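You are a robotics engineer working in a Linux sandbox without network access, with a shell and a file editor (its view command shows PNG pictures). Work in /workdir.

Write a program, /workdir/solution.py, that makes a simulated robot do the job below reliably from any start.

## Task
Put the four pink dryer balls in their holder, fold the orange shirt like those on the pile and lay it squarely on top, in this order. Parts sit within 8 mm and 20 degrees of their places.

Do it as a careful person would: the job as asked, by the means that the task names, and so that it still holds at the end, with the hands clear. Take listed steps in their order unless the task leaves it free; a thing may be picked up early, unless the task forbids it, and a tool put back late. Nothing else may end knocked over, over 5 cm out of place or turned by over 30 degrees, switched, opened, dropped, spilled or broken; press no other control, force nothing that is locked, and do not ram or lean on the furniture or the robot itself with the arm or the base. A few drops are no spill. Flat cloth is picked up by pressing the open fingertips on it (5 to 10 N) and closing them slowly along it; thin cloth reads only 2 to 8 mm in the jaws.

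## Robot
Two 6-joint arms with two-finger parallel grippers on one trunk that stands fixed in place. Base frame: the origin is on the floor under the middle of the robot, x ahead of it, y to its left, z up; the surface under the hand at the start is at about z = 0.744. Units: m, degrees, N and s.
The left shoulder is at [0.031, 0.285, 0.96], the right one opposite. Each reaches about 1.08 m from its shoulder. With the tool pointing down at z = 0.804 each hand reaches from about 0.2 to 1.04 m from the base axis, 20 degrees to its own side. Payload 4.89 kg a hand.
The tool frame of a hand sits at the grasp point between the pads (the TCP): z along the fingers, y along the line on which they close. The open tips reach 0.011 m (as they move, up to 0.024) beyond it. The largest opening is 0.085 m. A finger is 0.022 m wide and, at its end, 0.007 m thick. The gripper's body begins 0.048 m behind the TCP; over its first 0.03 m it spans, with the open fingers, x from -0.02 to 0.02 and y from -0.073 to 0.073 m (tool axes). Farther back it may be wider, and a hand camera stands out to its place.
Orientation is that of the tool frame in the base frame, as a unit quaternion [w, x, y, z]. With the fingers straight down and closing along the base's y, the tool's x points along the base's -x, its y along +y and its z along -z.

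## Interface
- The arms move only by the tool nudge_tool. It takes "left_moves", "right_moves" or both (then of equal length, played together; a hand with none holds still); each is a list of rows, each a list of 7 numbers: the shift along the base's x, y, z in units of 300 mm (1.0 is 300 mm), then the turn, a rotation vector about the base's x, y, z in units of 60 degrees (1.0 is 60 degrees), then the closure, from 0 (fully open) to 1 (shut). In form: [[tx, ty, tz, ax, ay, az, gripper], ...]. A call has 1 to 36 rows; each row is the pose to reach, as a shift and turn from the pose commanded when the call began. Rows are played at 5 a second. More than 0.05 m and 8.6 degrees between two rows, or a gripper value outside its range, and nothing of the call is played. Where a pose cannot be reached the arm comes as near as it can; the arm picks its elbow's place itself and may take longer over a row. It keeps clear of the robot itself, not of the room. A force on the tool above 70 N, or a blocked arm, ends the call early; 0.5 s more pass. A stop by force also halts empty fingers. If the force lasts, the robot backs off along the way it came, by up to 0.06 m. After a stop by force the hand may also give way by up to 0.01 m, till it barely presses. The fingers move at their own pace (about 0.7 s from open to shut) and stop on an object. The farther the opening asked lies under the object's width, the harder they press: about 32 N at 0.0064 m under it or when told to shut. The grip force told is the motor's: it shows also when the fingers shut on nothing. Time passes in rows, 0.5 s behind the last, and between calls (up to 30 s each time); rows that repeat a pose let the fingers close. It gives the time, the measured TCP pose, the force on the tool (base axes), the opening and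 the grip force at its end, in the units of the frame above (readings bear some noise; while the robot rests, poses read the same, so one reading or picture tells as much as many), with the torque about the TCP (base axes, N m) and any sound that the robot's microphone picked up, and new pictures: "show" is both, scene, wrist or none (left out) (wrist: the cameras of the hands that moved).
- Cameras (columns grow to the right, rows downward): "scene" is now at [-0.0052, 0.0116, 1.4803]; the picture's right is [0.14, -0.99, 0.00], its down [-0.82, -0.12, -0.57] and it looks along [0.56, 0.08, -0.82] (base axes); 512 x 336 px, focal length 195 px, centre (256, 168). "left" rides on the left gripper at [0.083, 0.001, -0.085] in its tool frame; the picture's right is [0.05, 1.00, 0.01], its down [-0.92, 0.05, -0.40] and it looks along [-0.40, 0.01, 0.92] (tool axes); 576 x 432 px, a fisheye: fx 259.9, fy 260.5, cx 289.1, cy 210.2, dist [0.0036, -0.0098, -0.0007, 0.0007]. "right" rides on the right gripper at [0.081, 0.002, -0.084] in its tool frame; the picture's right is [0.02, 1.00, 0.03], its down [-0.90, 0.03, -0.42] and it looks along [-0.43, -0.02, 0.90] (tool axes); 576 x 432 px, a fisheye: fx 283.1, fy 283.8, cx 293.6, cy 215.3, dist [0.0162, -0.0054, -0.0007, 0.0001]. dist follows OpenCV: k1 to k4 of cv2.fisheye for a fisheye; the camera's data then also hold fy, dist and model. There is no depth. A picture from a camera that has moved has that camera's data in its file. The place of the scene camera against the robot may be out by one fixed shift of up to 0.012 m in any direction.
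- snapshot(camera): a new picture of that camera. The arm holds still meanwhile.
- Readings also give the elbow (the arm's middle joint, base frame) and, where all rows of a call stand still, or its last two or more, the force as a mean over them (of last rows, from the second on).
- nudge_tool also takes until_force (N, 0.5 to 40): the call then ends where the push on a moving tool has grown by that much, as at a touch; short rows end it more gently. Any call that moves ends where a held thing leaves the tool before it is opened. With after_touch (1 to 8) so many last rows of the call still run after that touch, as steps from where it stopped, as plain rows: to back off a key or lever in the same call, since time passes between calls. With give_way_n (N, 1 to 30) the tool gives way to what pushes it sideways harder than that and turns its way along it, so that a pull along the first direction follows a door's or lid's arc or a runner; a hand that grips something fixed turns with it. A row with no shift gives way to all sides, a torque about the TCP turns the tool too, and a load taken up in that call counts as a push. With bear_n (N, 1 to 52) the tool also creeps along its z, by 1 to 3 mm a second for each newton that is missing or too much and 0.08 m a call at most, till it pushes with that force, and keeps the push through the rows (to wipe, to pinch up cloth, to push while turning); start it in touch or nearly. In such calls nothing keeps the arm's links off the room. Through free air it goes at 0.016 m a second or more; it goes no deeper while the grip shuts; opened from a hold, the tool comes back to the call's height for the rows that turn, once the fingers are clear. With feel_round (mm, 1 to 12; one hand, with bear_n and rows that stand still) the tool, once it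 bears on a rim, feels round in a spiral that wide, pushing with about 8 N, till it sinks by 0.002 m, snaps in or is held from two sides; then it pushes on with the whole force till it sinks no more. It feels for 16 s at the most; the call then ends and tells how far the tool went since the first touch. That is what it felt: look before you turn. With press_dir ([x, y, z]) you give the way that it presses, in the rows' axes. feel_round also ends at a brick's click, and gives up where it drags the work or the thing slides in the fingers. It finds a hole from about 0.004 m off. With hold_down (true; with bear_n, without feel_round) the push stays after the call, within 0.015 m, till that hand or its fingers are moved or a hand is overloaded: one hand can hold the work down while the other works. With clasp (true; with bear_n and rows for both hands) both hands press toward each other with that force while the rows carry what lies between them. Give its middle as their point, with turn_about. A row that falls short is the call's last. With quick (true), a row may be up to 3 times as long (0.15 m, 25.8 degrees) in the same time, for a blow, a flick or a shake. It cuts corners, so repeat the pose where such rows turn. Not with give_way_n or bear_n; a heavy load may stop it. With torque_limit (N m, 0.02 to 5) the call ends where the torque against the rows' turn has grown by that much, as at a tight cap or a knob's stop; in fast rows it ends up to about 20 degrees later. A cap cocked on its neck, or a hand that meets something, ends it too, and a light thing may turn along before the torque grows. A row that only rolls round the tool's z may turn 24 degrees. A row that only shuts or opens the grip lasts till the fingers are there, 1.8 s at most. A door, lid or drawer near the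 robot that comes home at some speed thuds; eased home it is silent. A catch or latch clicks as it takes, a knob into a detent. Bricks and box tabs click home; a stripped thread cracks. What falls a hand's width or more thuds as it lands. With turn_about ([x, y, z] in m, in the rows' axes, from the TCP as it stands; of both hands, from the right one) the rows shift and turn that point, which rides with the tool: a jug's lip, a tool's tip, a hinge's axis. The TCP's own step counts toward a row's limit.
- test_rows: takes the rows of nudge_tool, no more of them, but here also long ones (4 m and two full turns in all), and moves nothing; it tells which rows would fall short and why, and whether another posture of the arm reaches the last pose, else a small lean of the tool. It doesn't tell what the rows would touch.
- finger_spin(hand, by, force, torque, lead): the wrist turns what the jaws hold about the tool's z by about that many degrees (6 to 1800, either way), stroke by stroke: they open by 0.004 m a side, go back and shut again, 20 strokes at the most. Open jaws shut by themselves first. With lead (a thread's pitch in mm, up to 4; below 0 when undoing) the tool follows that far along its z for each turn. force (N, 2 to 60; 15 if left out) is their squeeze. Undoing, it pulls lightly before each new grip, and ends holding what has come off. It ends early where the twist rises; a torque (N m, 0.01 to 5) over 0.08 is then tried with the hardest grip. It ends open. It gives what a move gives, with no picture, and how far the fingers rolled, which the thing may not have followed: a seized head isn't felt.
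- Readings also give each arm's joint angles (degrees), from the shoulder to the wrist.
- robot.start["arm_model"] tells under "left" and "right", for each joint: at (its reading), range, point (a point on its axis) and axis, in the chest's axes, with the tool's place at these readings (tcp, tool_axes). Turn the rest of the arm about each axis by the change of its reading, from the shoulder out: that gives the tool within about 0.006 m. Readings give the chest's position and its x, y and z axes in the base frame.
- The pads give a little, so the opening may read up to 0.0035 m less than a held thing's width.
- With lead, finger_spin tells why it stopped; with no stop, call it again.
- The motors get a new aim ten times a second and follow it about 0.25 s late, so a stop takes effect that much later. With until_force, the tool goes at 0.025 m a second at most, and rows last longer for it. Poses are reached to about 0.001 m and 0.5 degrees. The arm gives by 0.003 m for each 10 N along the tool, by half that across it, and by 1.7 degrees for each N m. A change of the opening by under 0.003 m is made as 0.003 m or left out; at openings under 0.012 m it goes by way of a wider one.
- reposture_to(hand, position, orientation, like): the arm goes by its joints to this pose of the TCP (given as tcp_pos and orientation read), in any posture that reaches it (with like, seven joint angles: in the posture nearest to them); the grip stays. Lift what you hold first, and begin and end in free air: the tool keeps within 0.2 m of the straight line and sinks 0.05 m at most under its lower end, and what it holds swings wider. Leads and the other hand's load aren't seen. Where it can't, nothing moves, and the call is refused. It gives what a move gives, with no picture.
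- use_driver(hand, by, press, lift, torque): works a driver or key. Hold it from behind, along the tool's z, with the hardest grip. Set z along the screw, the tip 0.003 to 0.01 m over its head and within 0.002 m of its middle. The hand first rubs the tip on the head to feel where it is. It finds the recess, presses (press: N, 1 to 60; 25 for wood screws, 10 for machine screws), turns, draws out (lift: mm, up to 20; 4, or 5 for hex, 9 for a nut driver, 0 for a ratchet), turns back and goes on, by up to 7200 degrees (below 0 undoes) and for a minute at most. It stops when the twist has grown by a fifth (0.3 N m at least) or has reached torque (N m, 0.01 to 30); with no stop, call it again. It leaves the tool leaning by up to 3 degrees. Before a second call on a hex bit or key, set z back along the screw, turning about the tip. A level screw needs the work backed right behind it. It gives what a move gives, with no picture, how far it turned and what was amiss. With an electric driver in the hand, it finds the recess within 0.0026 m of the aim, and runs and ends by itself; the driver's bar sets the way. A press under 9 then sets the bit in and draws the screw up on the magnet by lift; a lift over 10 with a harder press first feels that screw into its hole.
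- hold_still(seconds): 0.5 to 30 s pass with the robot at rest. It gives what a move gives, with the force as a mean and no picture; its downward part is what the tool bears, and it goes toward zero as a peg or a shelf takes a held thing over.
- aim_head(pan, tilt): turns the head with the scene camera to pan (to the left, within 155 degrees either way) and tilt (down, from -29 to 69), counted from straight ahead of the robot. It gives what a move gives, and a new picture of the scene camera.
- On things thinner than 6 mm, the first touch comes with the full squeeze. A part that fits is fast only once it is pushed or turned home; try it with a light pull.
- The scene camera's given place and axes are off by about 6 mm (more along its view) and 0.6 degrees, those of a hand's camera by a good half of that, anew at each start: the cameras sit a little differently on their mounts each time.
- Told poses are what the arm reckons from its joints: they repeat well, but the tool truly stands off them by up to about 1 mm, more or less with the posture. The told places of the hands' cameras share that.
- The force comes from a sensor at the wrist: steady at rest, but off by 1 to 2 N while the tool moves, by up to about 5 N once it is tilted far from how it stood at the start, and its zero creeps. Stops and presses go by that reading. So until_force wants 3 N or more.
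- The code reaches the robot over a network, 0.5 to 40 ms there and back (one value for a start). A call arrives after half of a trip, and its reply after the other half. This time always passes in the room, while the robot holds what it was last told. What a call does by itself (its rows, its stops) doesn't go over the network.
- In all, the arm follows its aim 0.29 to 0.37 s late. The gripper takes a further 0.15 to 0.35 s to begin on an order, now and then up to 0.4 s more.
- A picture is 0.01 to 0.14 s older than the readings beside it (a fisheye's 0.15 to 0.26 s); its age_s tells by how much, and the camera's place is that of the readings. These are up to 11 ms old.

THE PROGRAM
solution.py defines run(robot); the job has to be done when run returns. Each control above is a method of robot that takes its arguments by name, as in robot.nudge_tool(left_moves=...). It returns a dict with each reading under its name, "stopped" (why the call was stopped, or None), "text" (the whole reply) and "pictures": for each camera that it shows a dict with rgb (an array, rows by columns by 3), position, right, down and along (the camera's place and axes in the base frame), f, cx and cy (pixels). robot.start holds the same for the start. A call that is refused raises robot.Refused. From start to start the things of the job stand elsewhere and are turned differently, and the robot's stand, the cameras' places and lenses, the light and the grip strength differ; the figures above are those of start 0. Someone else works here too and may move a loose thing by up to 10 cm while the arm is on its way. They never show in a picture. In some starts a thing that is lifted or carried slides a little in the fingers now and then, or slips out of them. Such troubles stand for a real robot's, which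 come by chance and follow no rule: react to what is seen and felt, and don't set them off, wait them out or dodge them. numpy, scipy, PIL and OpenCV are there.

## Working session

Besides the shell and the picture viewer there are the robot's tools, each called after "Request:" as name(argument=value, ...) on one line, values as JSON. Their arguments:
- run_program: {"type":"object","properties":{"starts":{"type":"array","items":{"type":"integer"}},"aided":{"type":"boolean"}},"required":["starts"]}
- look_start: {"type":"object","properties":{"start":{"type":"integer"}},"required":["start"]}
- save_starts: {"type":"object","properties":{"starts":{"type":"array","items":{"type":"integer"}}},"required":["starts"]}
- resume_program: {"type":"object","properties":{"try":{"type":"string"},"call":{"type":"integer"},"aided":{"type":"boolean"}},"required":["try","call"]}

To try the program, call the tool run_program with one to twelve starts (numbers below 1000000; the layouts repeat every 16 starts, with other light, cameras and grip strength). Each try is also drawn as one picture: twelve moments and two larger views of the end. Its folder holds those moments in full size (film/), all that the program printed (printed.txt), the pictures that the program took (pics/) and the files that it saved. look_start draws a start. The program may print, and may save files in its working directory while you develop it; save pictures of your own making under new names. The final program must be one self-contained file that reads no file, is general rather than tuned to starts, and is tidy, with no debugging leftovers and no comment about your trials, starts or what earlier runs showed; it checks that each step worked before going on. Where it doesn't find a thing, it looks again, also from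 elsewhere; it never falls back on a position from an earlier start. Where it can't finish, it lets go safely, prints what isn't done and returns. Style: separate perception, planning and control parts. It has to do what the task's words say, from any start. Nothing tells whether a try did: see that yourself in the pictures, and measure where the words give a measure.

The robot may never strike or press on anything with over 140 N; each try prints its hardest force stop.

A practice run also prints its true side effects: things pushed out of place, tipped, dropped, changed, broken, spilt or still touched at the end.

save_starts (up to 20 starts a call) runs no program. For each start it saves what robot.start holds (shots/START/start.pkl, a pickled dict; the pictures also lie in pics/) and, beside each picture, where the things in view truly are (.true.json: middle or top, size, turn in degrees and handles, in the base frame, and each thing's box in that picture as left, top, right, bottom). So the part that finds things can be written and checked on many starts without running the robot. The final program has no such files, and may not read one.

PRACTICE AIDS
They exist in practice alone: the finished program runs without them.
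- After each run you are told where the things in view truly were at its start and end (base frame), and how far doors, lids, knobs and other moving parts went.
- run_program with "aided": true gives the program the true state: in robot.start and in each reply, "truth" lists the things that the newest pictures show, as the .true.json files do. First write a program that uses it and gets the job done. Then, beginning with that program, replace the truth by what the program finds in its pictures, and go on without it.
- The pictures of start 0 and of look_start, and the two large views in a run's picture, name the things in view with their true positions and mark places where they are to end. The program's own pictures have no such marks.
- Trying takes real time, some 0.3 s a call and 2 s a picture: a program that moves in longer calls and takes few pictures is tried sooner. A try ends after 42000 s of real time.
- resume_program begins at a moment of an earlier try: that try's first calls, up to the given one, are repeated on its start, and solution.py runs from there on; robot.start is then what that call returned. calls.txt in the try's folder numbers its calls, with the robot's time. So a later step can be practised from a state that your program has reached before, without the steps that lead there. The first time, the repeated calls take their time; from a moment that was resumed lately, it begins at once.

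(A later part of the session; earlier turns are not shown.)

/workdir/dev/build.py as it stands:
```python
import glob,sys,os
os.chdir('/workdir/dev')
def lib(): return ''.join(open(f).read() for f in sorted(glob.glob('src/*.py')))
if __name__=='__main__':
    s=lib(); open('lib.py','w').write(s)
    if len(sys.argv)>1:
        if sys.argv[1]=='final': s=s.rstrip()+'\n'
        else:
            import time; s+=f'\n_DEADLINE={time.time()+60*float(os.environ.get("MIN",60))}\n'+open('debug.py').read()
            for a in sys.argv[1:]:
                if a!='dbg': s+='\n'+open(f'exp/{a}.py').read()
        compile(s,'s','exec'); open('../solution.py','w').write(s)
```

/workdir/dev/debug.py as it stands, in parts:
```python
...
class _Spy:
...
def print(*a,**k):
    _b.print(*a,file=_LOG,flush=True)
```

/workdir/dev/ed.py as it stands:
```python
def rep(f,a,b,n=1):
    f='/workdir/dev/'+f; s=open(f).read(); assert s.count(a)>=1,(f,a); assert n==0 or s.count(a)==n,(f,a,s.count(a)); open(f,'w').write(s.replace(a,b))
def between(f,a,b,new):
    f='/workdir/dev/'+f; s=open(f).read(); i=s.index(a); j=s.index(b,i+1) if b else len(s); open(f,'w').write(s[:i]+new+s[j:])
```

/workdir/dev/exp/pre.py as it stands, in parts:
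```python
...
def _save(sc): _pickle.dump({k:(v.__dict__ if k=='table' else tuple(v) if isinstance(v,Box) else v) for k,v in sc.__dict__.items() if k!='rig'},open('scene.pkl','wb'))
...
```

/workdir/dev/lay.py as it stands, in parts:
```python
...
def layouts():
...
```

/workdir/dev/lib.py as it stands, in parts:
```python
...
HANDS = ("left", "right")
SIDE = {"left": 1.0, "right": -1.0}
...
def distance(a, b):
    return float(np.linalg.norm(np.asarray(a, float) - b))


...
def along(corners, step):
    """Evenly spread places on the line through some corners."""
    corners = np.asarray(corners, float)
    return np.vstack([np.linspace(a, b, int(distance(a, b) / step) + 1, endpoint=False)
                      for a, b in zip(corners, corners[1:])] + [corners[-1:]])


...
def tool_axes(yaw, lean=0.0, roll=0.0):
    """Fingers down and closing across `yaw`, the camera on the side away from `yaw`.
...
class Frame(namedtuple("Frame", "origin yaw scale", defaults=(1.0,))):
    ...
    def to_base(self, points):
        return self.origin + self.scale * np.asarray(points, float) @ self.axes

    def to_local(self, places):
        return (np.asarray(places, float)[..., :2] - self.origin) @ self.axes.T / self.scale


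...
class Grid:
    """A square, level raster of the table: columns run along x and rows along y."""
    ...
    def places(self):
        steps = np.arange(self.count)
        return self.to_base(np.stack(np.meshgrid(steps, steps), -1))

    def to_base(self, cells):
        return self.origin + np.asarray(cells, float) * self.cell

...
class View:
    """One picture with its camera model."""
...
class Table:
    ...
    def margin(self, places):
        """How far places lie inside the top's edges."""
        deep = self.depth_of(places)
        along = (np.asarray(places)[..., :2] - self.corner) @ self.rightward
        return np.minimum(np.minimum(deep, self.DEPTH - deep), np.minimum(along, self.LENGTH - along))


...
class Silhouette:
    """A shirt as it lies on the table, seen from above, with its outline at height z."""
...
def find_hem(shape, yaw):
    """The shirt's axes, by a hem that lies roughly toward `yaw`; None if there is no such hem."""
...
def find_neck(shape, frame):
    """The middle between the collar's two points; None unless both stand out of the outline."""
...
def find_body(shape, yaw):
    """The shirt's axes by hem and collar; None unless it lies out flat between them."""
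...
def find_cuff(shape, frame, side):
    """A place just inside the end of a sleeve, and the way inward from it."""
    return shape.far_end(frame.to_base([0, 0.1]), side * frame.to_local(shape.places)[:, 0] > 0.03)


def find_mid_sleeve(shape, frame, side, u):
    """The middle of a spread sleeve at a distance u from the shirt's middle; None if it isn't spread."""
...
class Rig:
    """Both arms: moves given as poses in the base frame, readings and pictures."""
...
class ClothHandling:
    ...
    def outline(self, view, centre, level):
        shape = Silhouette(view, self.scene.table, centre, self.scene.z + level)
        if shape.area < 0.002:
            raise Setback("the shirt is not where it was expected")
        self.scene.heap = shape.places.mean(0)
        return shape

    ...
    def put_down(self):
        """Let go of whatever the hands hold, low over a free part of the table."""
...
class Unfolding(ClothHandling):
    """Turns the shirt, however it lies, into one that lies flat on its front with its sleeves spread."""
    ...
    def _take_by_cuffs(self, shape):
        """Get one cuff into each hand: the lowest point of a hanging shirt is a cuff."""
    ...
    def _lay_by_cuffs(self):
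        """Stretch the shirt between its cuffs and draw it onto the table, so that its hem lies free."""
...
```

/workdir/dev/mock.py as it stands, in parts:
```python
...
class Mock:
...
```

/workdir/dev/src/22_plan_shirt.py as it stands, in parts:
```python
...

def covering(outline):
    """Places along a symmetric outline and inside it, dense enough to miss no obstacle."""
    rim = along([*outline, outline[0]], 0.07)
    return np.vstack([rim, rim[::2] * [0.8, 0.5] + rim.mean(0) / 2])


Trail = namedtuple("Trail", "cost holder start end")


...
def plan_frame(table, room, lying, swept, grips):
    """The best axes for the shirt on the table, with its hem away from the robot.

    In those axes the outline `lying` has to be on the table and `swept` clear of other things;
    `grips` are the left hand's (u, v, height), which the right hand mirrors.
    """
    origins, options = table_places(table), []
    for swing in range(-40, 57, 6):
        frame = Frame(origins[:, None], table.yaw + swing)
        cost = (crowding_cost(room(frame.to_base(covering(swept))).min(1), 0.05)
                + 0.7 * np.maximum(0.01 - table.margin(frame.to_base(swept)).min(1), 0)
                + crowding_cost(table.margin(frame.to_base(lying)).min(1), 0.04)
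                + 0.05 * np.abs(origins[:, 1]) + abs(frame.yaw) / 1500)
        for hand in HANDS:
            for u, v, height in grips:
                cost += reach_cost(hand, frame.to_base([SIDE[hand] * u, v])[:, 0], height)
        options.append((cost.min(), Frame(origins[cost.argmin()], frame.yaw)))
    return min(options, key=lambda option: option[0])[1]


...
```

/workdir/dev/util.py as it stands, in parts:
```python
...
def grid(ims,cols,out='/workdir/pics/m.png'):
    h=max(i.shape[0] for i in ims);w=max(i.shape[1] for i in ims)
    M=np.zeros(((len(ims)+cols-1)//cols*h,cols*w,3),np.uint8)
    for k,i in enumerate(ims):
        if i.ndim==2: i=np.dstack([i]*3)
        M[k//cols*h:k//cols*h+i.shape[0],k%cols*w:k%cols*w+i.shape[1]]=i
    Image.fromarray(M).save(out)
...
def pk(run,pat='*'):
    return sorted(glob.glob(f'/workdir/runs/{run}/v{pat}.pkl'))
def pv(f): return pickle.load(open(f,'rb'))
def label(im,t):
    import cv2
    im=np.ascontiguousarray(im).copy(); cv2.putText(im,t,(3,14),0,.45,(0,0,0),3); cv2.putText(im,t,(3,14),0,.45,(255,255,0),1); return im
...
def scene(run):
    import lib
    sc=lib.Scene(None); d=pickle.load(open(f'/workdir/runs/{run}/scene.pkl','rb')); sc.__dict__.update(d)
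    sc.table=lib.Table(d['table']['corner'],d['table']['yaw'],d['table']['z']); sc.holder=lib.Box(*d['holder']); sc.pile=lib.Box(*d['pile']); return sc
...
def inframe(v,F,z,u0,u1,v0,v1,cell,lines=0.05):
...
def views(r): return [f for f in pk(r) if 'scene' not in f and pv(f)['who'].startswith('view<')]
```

View /workdir/pics/m.png

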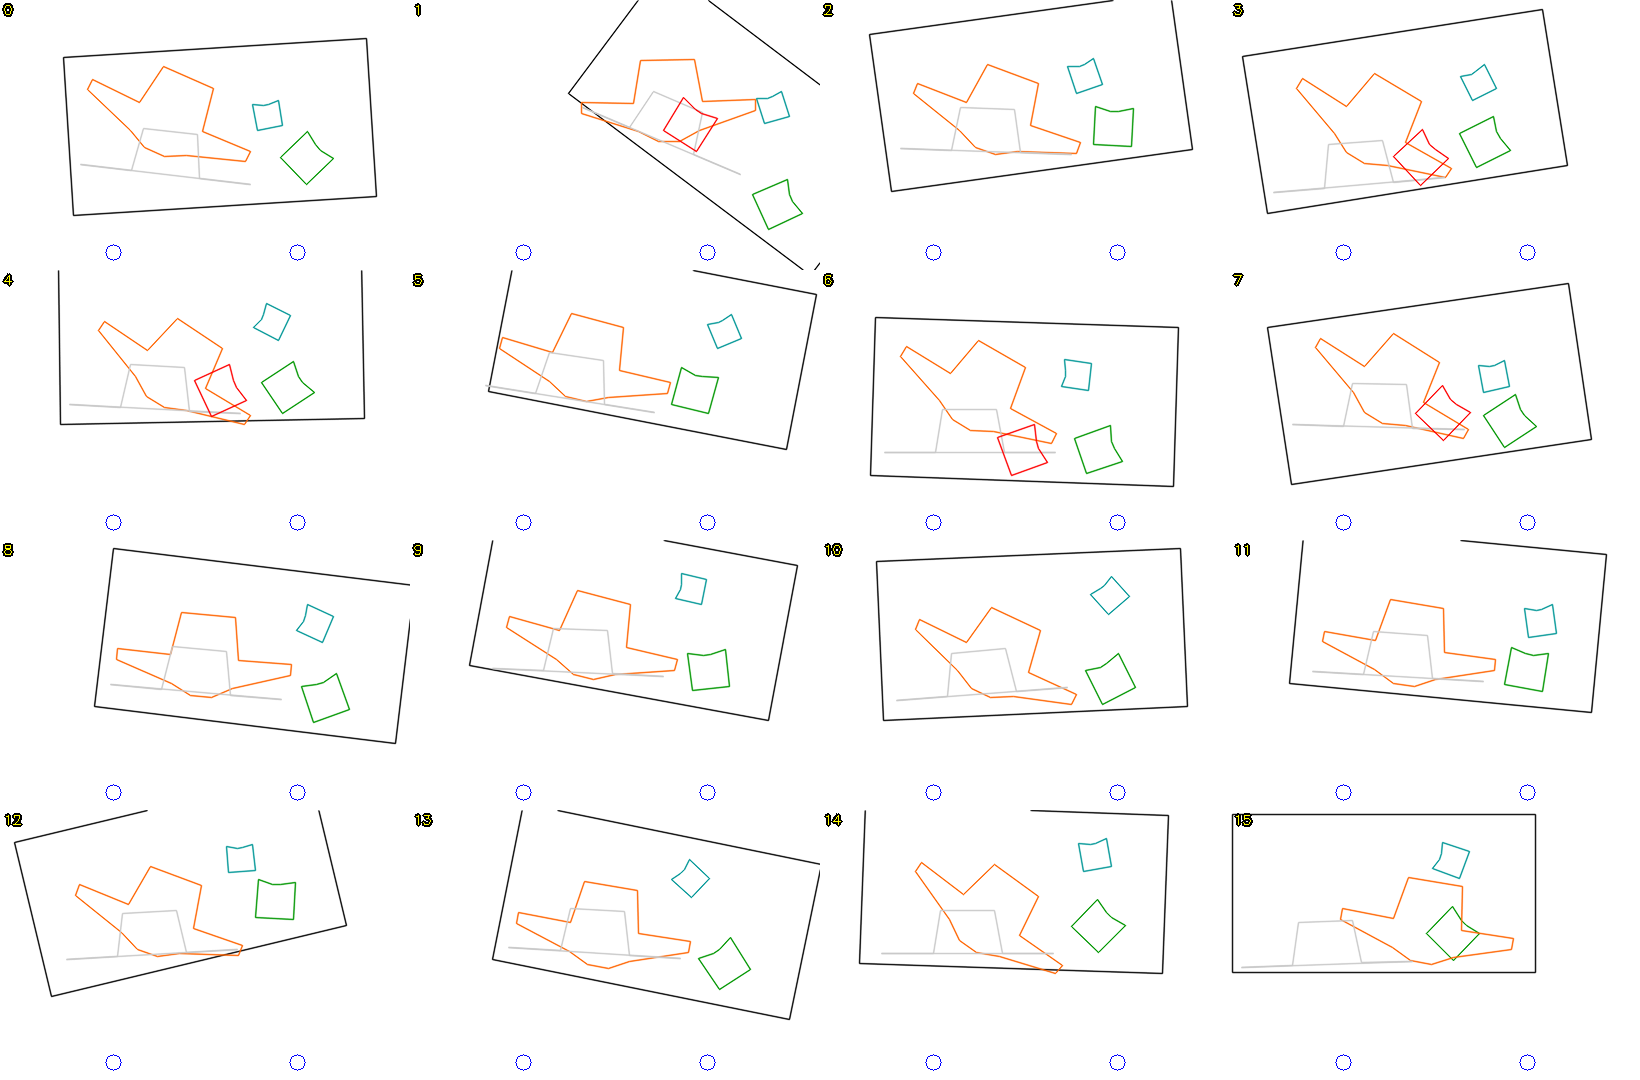

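```bash
cd /workdir/dev && python3 - <<'E'
from ed import *
f='src/22_plan_shirt.py'
between(f,'def covering(outline):','Trail = ','''def covering(outline):
    """Places along an outline and inside it, dense enough to miss no obstacle."""
    inner = [place for place in Grid((0.0, 0.0), 0.5, 0.1).places().reshape(-1, 2)
             if cv2.pointPolygonTest(outline.astype(np.float32), tuple(place), True) > 0.02]
    return np.vstack([along([*outline, outline[0]], 0.06), inner])


''')
rep(f,"0.7 * np.maximum(0.01 - table.margin(frame.to_base(swept)).min(1), 0)","0.7 * np.maximum(0.01 - table.margin(frame.to_base(swept)), 0).sum(1)")
E
python3 build.py && python3 t6.py | cut -c1-170
```

```text
0 G[0.68 0.16] -24 hem[0.86, 0.84] hf[(-1, 0.0), (1, 0.0)] in[-90, 90] c=0.29 strain 0.000 jump 28 end [45, 60] t=1.1/1.6
1 G[ 0.74 -0.24] 1 hem[1.02, 0.87] hf[(1, 0.0), (-1, 0.0)] in[-70, 90] c=3.18 stop[ 0.64 -0.34] -32 strain 0.000 jump 10 end [52, 52] | strain 0.000 jump 2 end [60] t=1.1
2 G[0.69 0.12] -20 hem[0.88, 0.85] hf[(-1, 0.0), (1, 0.0)] in[-90, 90] c=0.13 strain 0.000 jump 1 end [60, 60] t=1.1/1.2
3 G[0.66 0.27] -31 hem[0.83, 0.86] hf[(-1, 0.0), (1, 0.0)] in[-90, 90] c=0.47 stop[0.53 0.07] -67 strain 0.000 jump 3 end [52, 52] | strain 0.000 jump 0 end [60] t=1.2/1.
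4 G[0.76 0.15] -21 hem[0.94, 0.92] hf[(-1, 0.0), (1, 0.0)] in[-80, 90] c=0.85 stop[ 0.66 -0.07] -19 strain 0.000 jump 6 end [52, 48] | strain 0.000 jump 3 end [60] t=1.2/
5 G[0.79 0.13] -15 hem[0.97, 0.97] hf[(-1, 0.0), (1, 0.0)] in[-70, 90] c=0.13 strain 0.000 jump 5 end [60, 60] t=1.2/1.3
6 G[0.66 0.18] -30 hem[0.84, 0.81] hf[(-1, 0.0), (1, 0.0)] in[-90, 90] c=2.73 stop[0.39 0.01] -71 strain 0.000 jump 3 end [52, 55] | strain 0.000 jump 0 end [60] t=1.2/1.
7 G[0.69 0.19] -32 hem[0.87, 0.84] hf[(-1, 0.0), (1, 0.0)] in[-90, 90] c=0.60 stop[ 0.56 -0.03] -44 strain 0.000 jump 1 end [52, 55] | strain 0.000 jump 1 end [60] t=1.2/
8 G[0.67 0.  ] -5 hem[0.87, 0.84] hf[(1, 0.0), (1, 0.0)] in[-90, 90] c=0.13 strain 0.000 jump 1 end [60, 60] t=1.2/1.3
9 G[0.77 0.08] -26 hem[0.98, 0.89] hf[(-1, 0.0), (1, 0.0)] in[-60, 90] c=0.13 strain 0.000 jump 5 end [60, 60] t=1.2/1.3
10 G[0.69 0.15] -26 hem[0.88, 0.84] hf[(-1, 0.0), (1, 0.0)] in[-90, 90] c=0.13 strain 0.000 jump 2 end [60, 60] t=1.2/1.3
11 G[0.74 0.09] -28 hem[0.95, 0.86] hf[(-1, 0.0), (1, 0.0)] in[-70, 90] c=0.13 strain 0.000 jump 5 end [60, 60] t=1.2/1.3
12 G[0.72 0.2 ] -8 hem[0.87, 0.96] hf[(-1, 0.0), (1, 0.0)] in[-90, 90] c=0.25 strain 0.000 jump 0 end [49, 60] t=1.2/1.3
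13 G[0.69 0.03] -4 hem[0.87, 0.87] hf[(1, 0.0), (1, 0.0)] in[-90, 90] c=0.13 strain 0.000 jump 2 end [60, 60] t=1.2/1.2
14 G[0.73 0.18] -24 hem[0.91, 0.9] hf[(-1, 0.0), (1, 0.0)] in[-80, 90] c=0.34 stop[ 0.62 -0.02] -14 strain 0.000 jump 10 end [52, 48] | strain 0.000 jump 2 end [60] t=1.2
15 G[0.71 0.37] -34 hem[0.86, 0.95] hf[(-1, 0.0), (1, 0.0)] in[-80, 90] c=0.13 strain 0.000 jump 5 end [60, 60] t=1.2/1.3
```

View /workdir/pics/m.png

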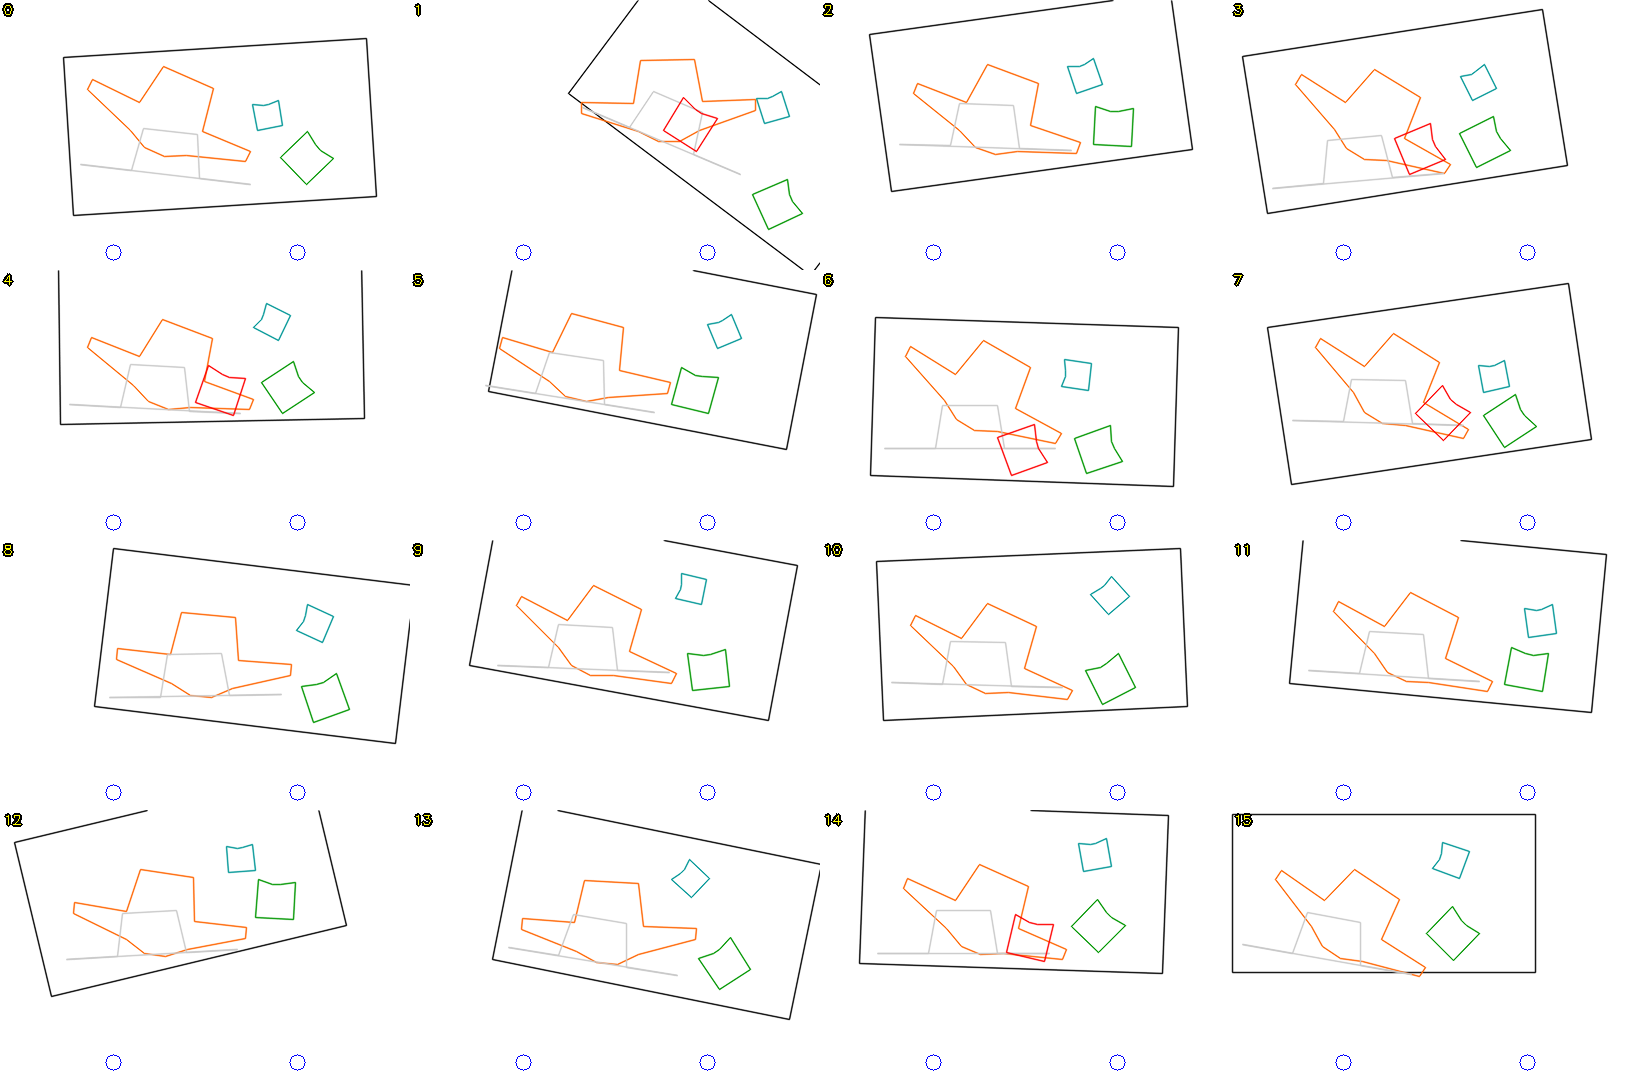

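```bash
cd /workdir/dev && cat > t5.py <<'E'
import cv2; from util import *; from lib import *
ims=[]
for s,k in [(s,1) for s in(0,2,3,4,5,6,7,8,9,10,13)]+[(s,3) for s in (0,7,8,6)]:
    r=f'007_start{s}'; sc=scene(r); v=View(pv(views(r)[k])['pic']); S=Silhouette(v,sc.table,v.pos[:2],sc.z+.004); H=find_hem(S,-15)
    F=find_body(S,-15); G=F or H; G1=G._replace(scale=1)
    im,px=inframe(v,G,sc.z+.004,-.42,.42,-.36,.24,.0026,0)
    dot=lambda p,c:cv2.circle(im,tuple(px(G1.to_local(p)).tolist()),3,c,-1)
    n=find_neck(S,H)
    if n is not None: dot(n,(0,0,255))
    t=''
    for sd in(1,-1):
        c=find_cuff(S,G,sd)[0]; dot(c,(0,0,0)); m=find_mid_sleeve(S,G,sd,MID_SLEEVE); t+=f' {distance(G.to_local(c),(0,.1)):.2f}'
        if m is not None: dot(m,(0,255,0))
    ims.append(label(im,f'{s} {"ok" if F else "NO"} s{G.scale:.2f}'+t))
grid(ims,5)
E
python3 t5.py; python3 - <<'E'
import sys; sys.path.insert(0,'/workdir/dev')
from util import *
for r in ('007_start8','008_start8','009_start8'):
    print(r,[(f.split('/')[-1][1:-4],pv(f)['who'][:28]) for f in pk(r) if r!='007_start8' or int(f.split('/')[-1][1:4])>70])
E
```

```text
007_start8 [('071_right', '_empty_cells<_put_in_holder<'), ('073_right', '_empty_cells<run<_begin'), ('074_scene', 'face<_run<run'), ('077_scene', 'hang<_run<run'), ('081_left', 'take_lowest_point<_run<run'), ('084_scene', 'hang<_run<run'), ('087_right', 'take_lowest_point<_run<run'), ('094_left', 'view<silhouette<_run'), ('097_scene', '_shirt<_run<run'), ('101_left', 'view<silhouette<_run'), ('102_scene', '_shirt<_run<run'), ('104_left', 'view<_run<run'), ('109_left', 'view<silhouette<_run'), ('110_scene', '_shirt<_run<run'), ('115_left', 'view<silhouette<_run'), ('116_scene', '_shirt<_run<run'), ('121_left', 'view<silhouette<_run'), ('122_scene', '_shirt<_run<run'),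 ('127_left', 'view<silhouette<_run'), ('128_scene', '_shirt<_run<run'), ('133_left', 'view<silhouette<_run'), ('134_scene', '_shirt<_run<run'), ('139_left', 'view<_run<run'), ('140_scene', '_shirt<_run<run')]
008_start8 [('001_left', '_run<run<<module>'), ('002_scene', 'face<_run<run'), ('004_left', 'view<silhouette<halve'), ('009_left', 'halve<_run<run'), ('010_right', 'halve<_run<run'), ('012_scene', 'halve<_run<run'), ('014_scene', 'halve<_run<run'), ('015_left', 'halve<_run<run'), ('016_right', 'halve<_run<run'), ('019_right', 'carry<_run<run'), ('021_right', 'packet<carry<_run'), ('022_scene', '_shirt<packet<carry'), ('029_right', 'carry<_run<run'), ('031_right', 'carry<_run<run'), ('032_left', 'carry<_run<run'), ('035_right', 'carry<_run<run'), ('036_left', 'carry<_run<run'), ('038_right', 'carry<_run<run'), ('039_left', 'carry<_run<run'), ('041_right', 'carry<_run<run'), ('042_left', 'carry<_run<run'), ('045_right', 'packet<carry<_run'), ('046_scene', '_shirt<packet<carry')]
009_start8 [('002_right', 'packet<_run<run'), ('003_scene', '_shirt<packet<_run'), ('009_left', '<lambda><_run<run'), ('010_right', '<lambda><_run<run'), ('012_left', '<lambda><_run<run'), ('013_right', '<lambda><_run<run'), ('015_left', '<lambda><_run<run'), ('016_right', '<lambda><_run<run'), ('018_left', '<lambda><_run<run'), ('019_right', '<lambda><_run<run'), ('021_left', '<lambda><_run<run'), ('022_right', '<lambda><_run<run'), ('024_right', 'packet<_run<run'), ('025_scene', '_shirt<packet<_run'), ('027_left', '_run<run<<module>')]
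```

View /workdir/pics/m.png

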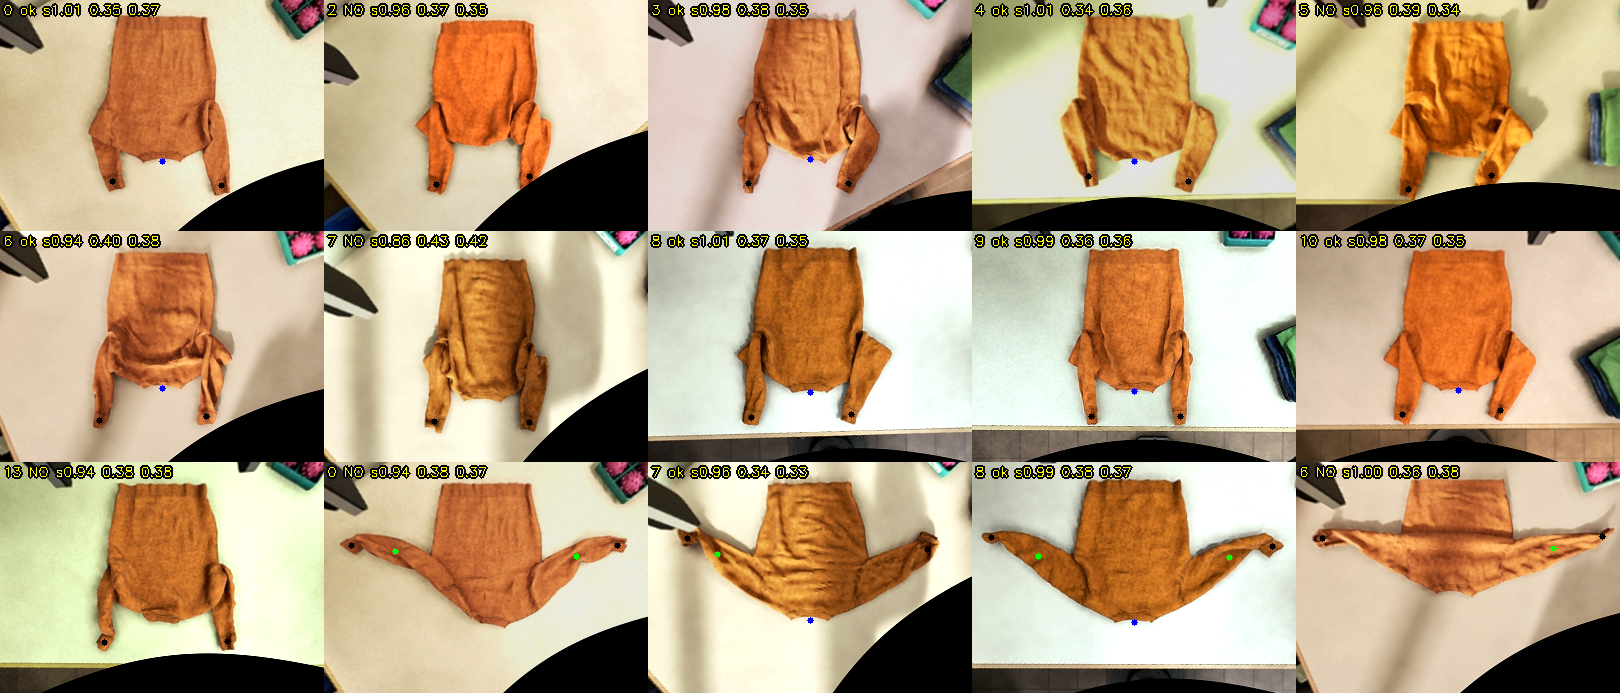

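```bash
cd /workdir/dev && cat > t7.py <<'E'
import sys,time; from util import *; import lib; from lib import *; from mock import Mock; from lay import layouts
sc=layouts()[8]
P=lambda r,c:pv(pk(r,f'{c:03d}*')[0])['pic']
A='007_start8'; pile=('008_start8',19)
seq=[pile,(A,94),(A,101),(A,109),(A,121),(A,127),(A,133),('009_start8',2),pile,('009_start8',2),('009_start8',24)]
def pics(cam,p):
    fr=sys._getframe(2); who=[]
    while fr and len(who)<5: who.append(fr.f_code.co_name); fr=fr.f_back
    r,c=seq.pop(0); print(round(m.t),cam,'<'.join(who),r,c); return P(r,c)
m=Mock({h:(np.array([.45,.5*SIDE[h],1.1]),tool_axes(0),.085) for h in HANDS},pics); rig=Rig(m); sc.rig=rig
t0=time.time(); print(fold_and_stack(rig,sc)[1],m.t,time.time()-t0)
U=Unfolding(rig,sc); seq=[(A,74),(A,81),(A,77),(A,81),(A,84),(A,87),(A,94)]
sh=Silhouette(View(P(A,81)),sc.table,sc.heap,sc.z); sc.heap=sh.places.mean(0); print(sh.area); sh.area=.04
U._take_by_cuffs(sh); U._lay_by_cuffs(); U.put_down()
E
python3 t7.py
cat > exp/full.py <<'E'
def _fmt(x):
    if isinstance(x,Silhouette): return f'<area {x.area:.3f}>'
    if isinstance(x,dict): return '{'+' '.join(f'{k}:{_fmt(v)}' for k,v in x.items())+'}'
    if isinstance(x,(tuple,list,np.ndarray)): return '('+','.join(_fmt(v) for v in x)+')'
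    return f'{x:.3f}' if isinstance(x,float) else str(x)
def _trace(owner,name):
    f=owner[name] if isinstance(owner,dict) else getattr(owner,name)
    def g(*a,**k):
        r=f(*a,**k); print('   >',name,_fmt(r)); return r
    if isinstance(owner,dict): owner[name]=g
    else: setattr(owner,name,g)
for _n in ('find_body','find_mid_sleeve','hanging_length','plan_fold_frame','plan_cuff_frame','plan_stopover','find_top_shirt','side_grip','collar_grip'): _trace(globals(),_n)
for _n in ('span','rectangle'): _trace(Silhouette,_n)
_plain_run,_plain_fold=run,fold_and_stack
def fold_and_stack(rig,scene):
    _save(scene); print('BALLS DONE',rig.robot.n)
    try: return _plain_fold(rig,scene)
    finally: _save(scene)
def run(robot):
    import traceback
    try: _plain_run(_Spy(robot))
    except Exception: print(traceback.format_exc())
E
MIN=85 python3 build.py pre full
```

```text
2 right look<view<look_at_pile<fold_and_stack<<module> 008_start8 19
4 left look<view<_find_shirt<run<fold_and_stack 007_start8 94
5 left look<view<_find_shirt<run<fold_and_stack 007_start8 101
23 left look<view<silhouette<run<fold_and_stack 007_start8 109
43 left look<view<silhouette<run<fold_and_stack 007_start8 121
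59 left look<view<silhouette<run<fold_and_stack 007_start8 127
76 left look<view<packet<run<fold_and_stack 007_start8 133
79 right look<view<look_at_pile<run<fold_and_stack 009_start8 2
80 right look<view<look_at_pile<run<fold_and_stack 008_start8 19
117 right look<view<packet<run<fold_and_stack 009_start8 2
Box(centre=array([ 0.77798211, -0.02691358]), size=array([0.13078922, 0.05329677]), yaw=np.float64(-6.458454860812513)) 116.60000000000002 1.505937099456787
0.077432
117 scene face<_take_by_cuffs<<module> 007_start8 74
119 left look<_grab_heap<_take_by_cuffs<<module> 007_start8 81
123 scene look<_hang<_take_by_cuffs<<module> 007_start8 77
130 left look<_take_lowest_point<_take_by_cuffs<<module> 007_start8 81
137 scene look<_hang<_take_by_cuffs<<module> 007_start8 84
142 right look<_take_lowest_point<_take_by_cuffs<<module> 007_start8 87
158 left look<view<silhouette<_lay_by_cuffs<<module> 007_start8 94
```

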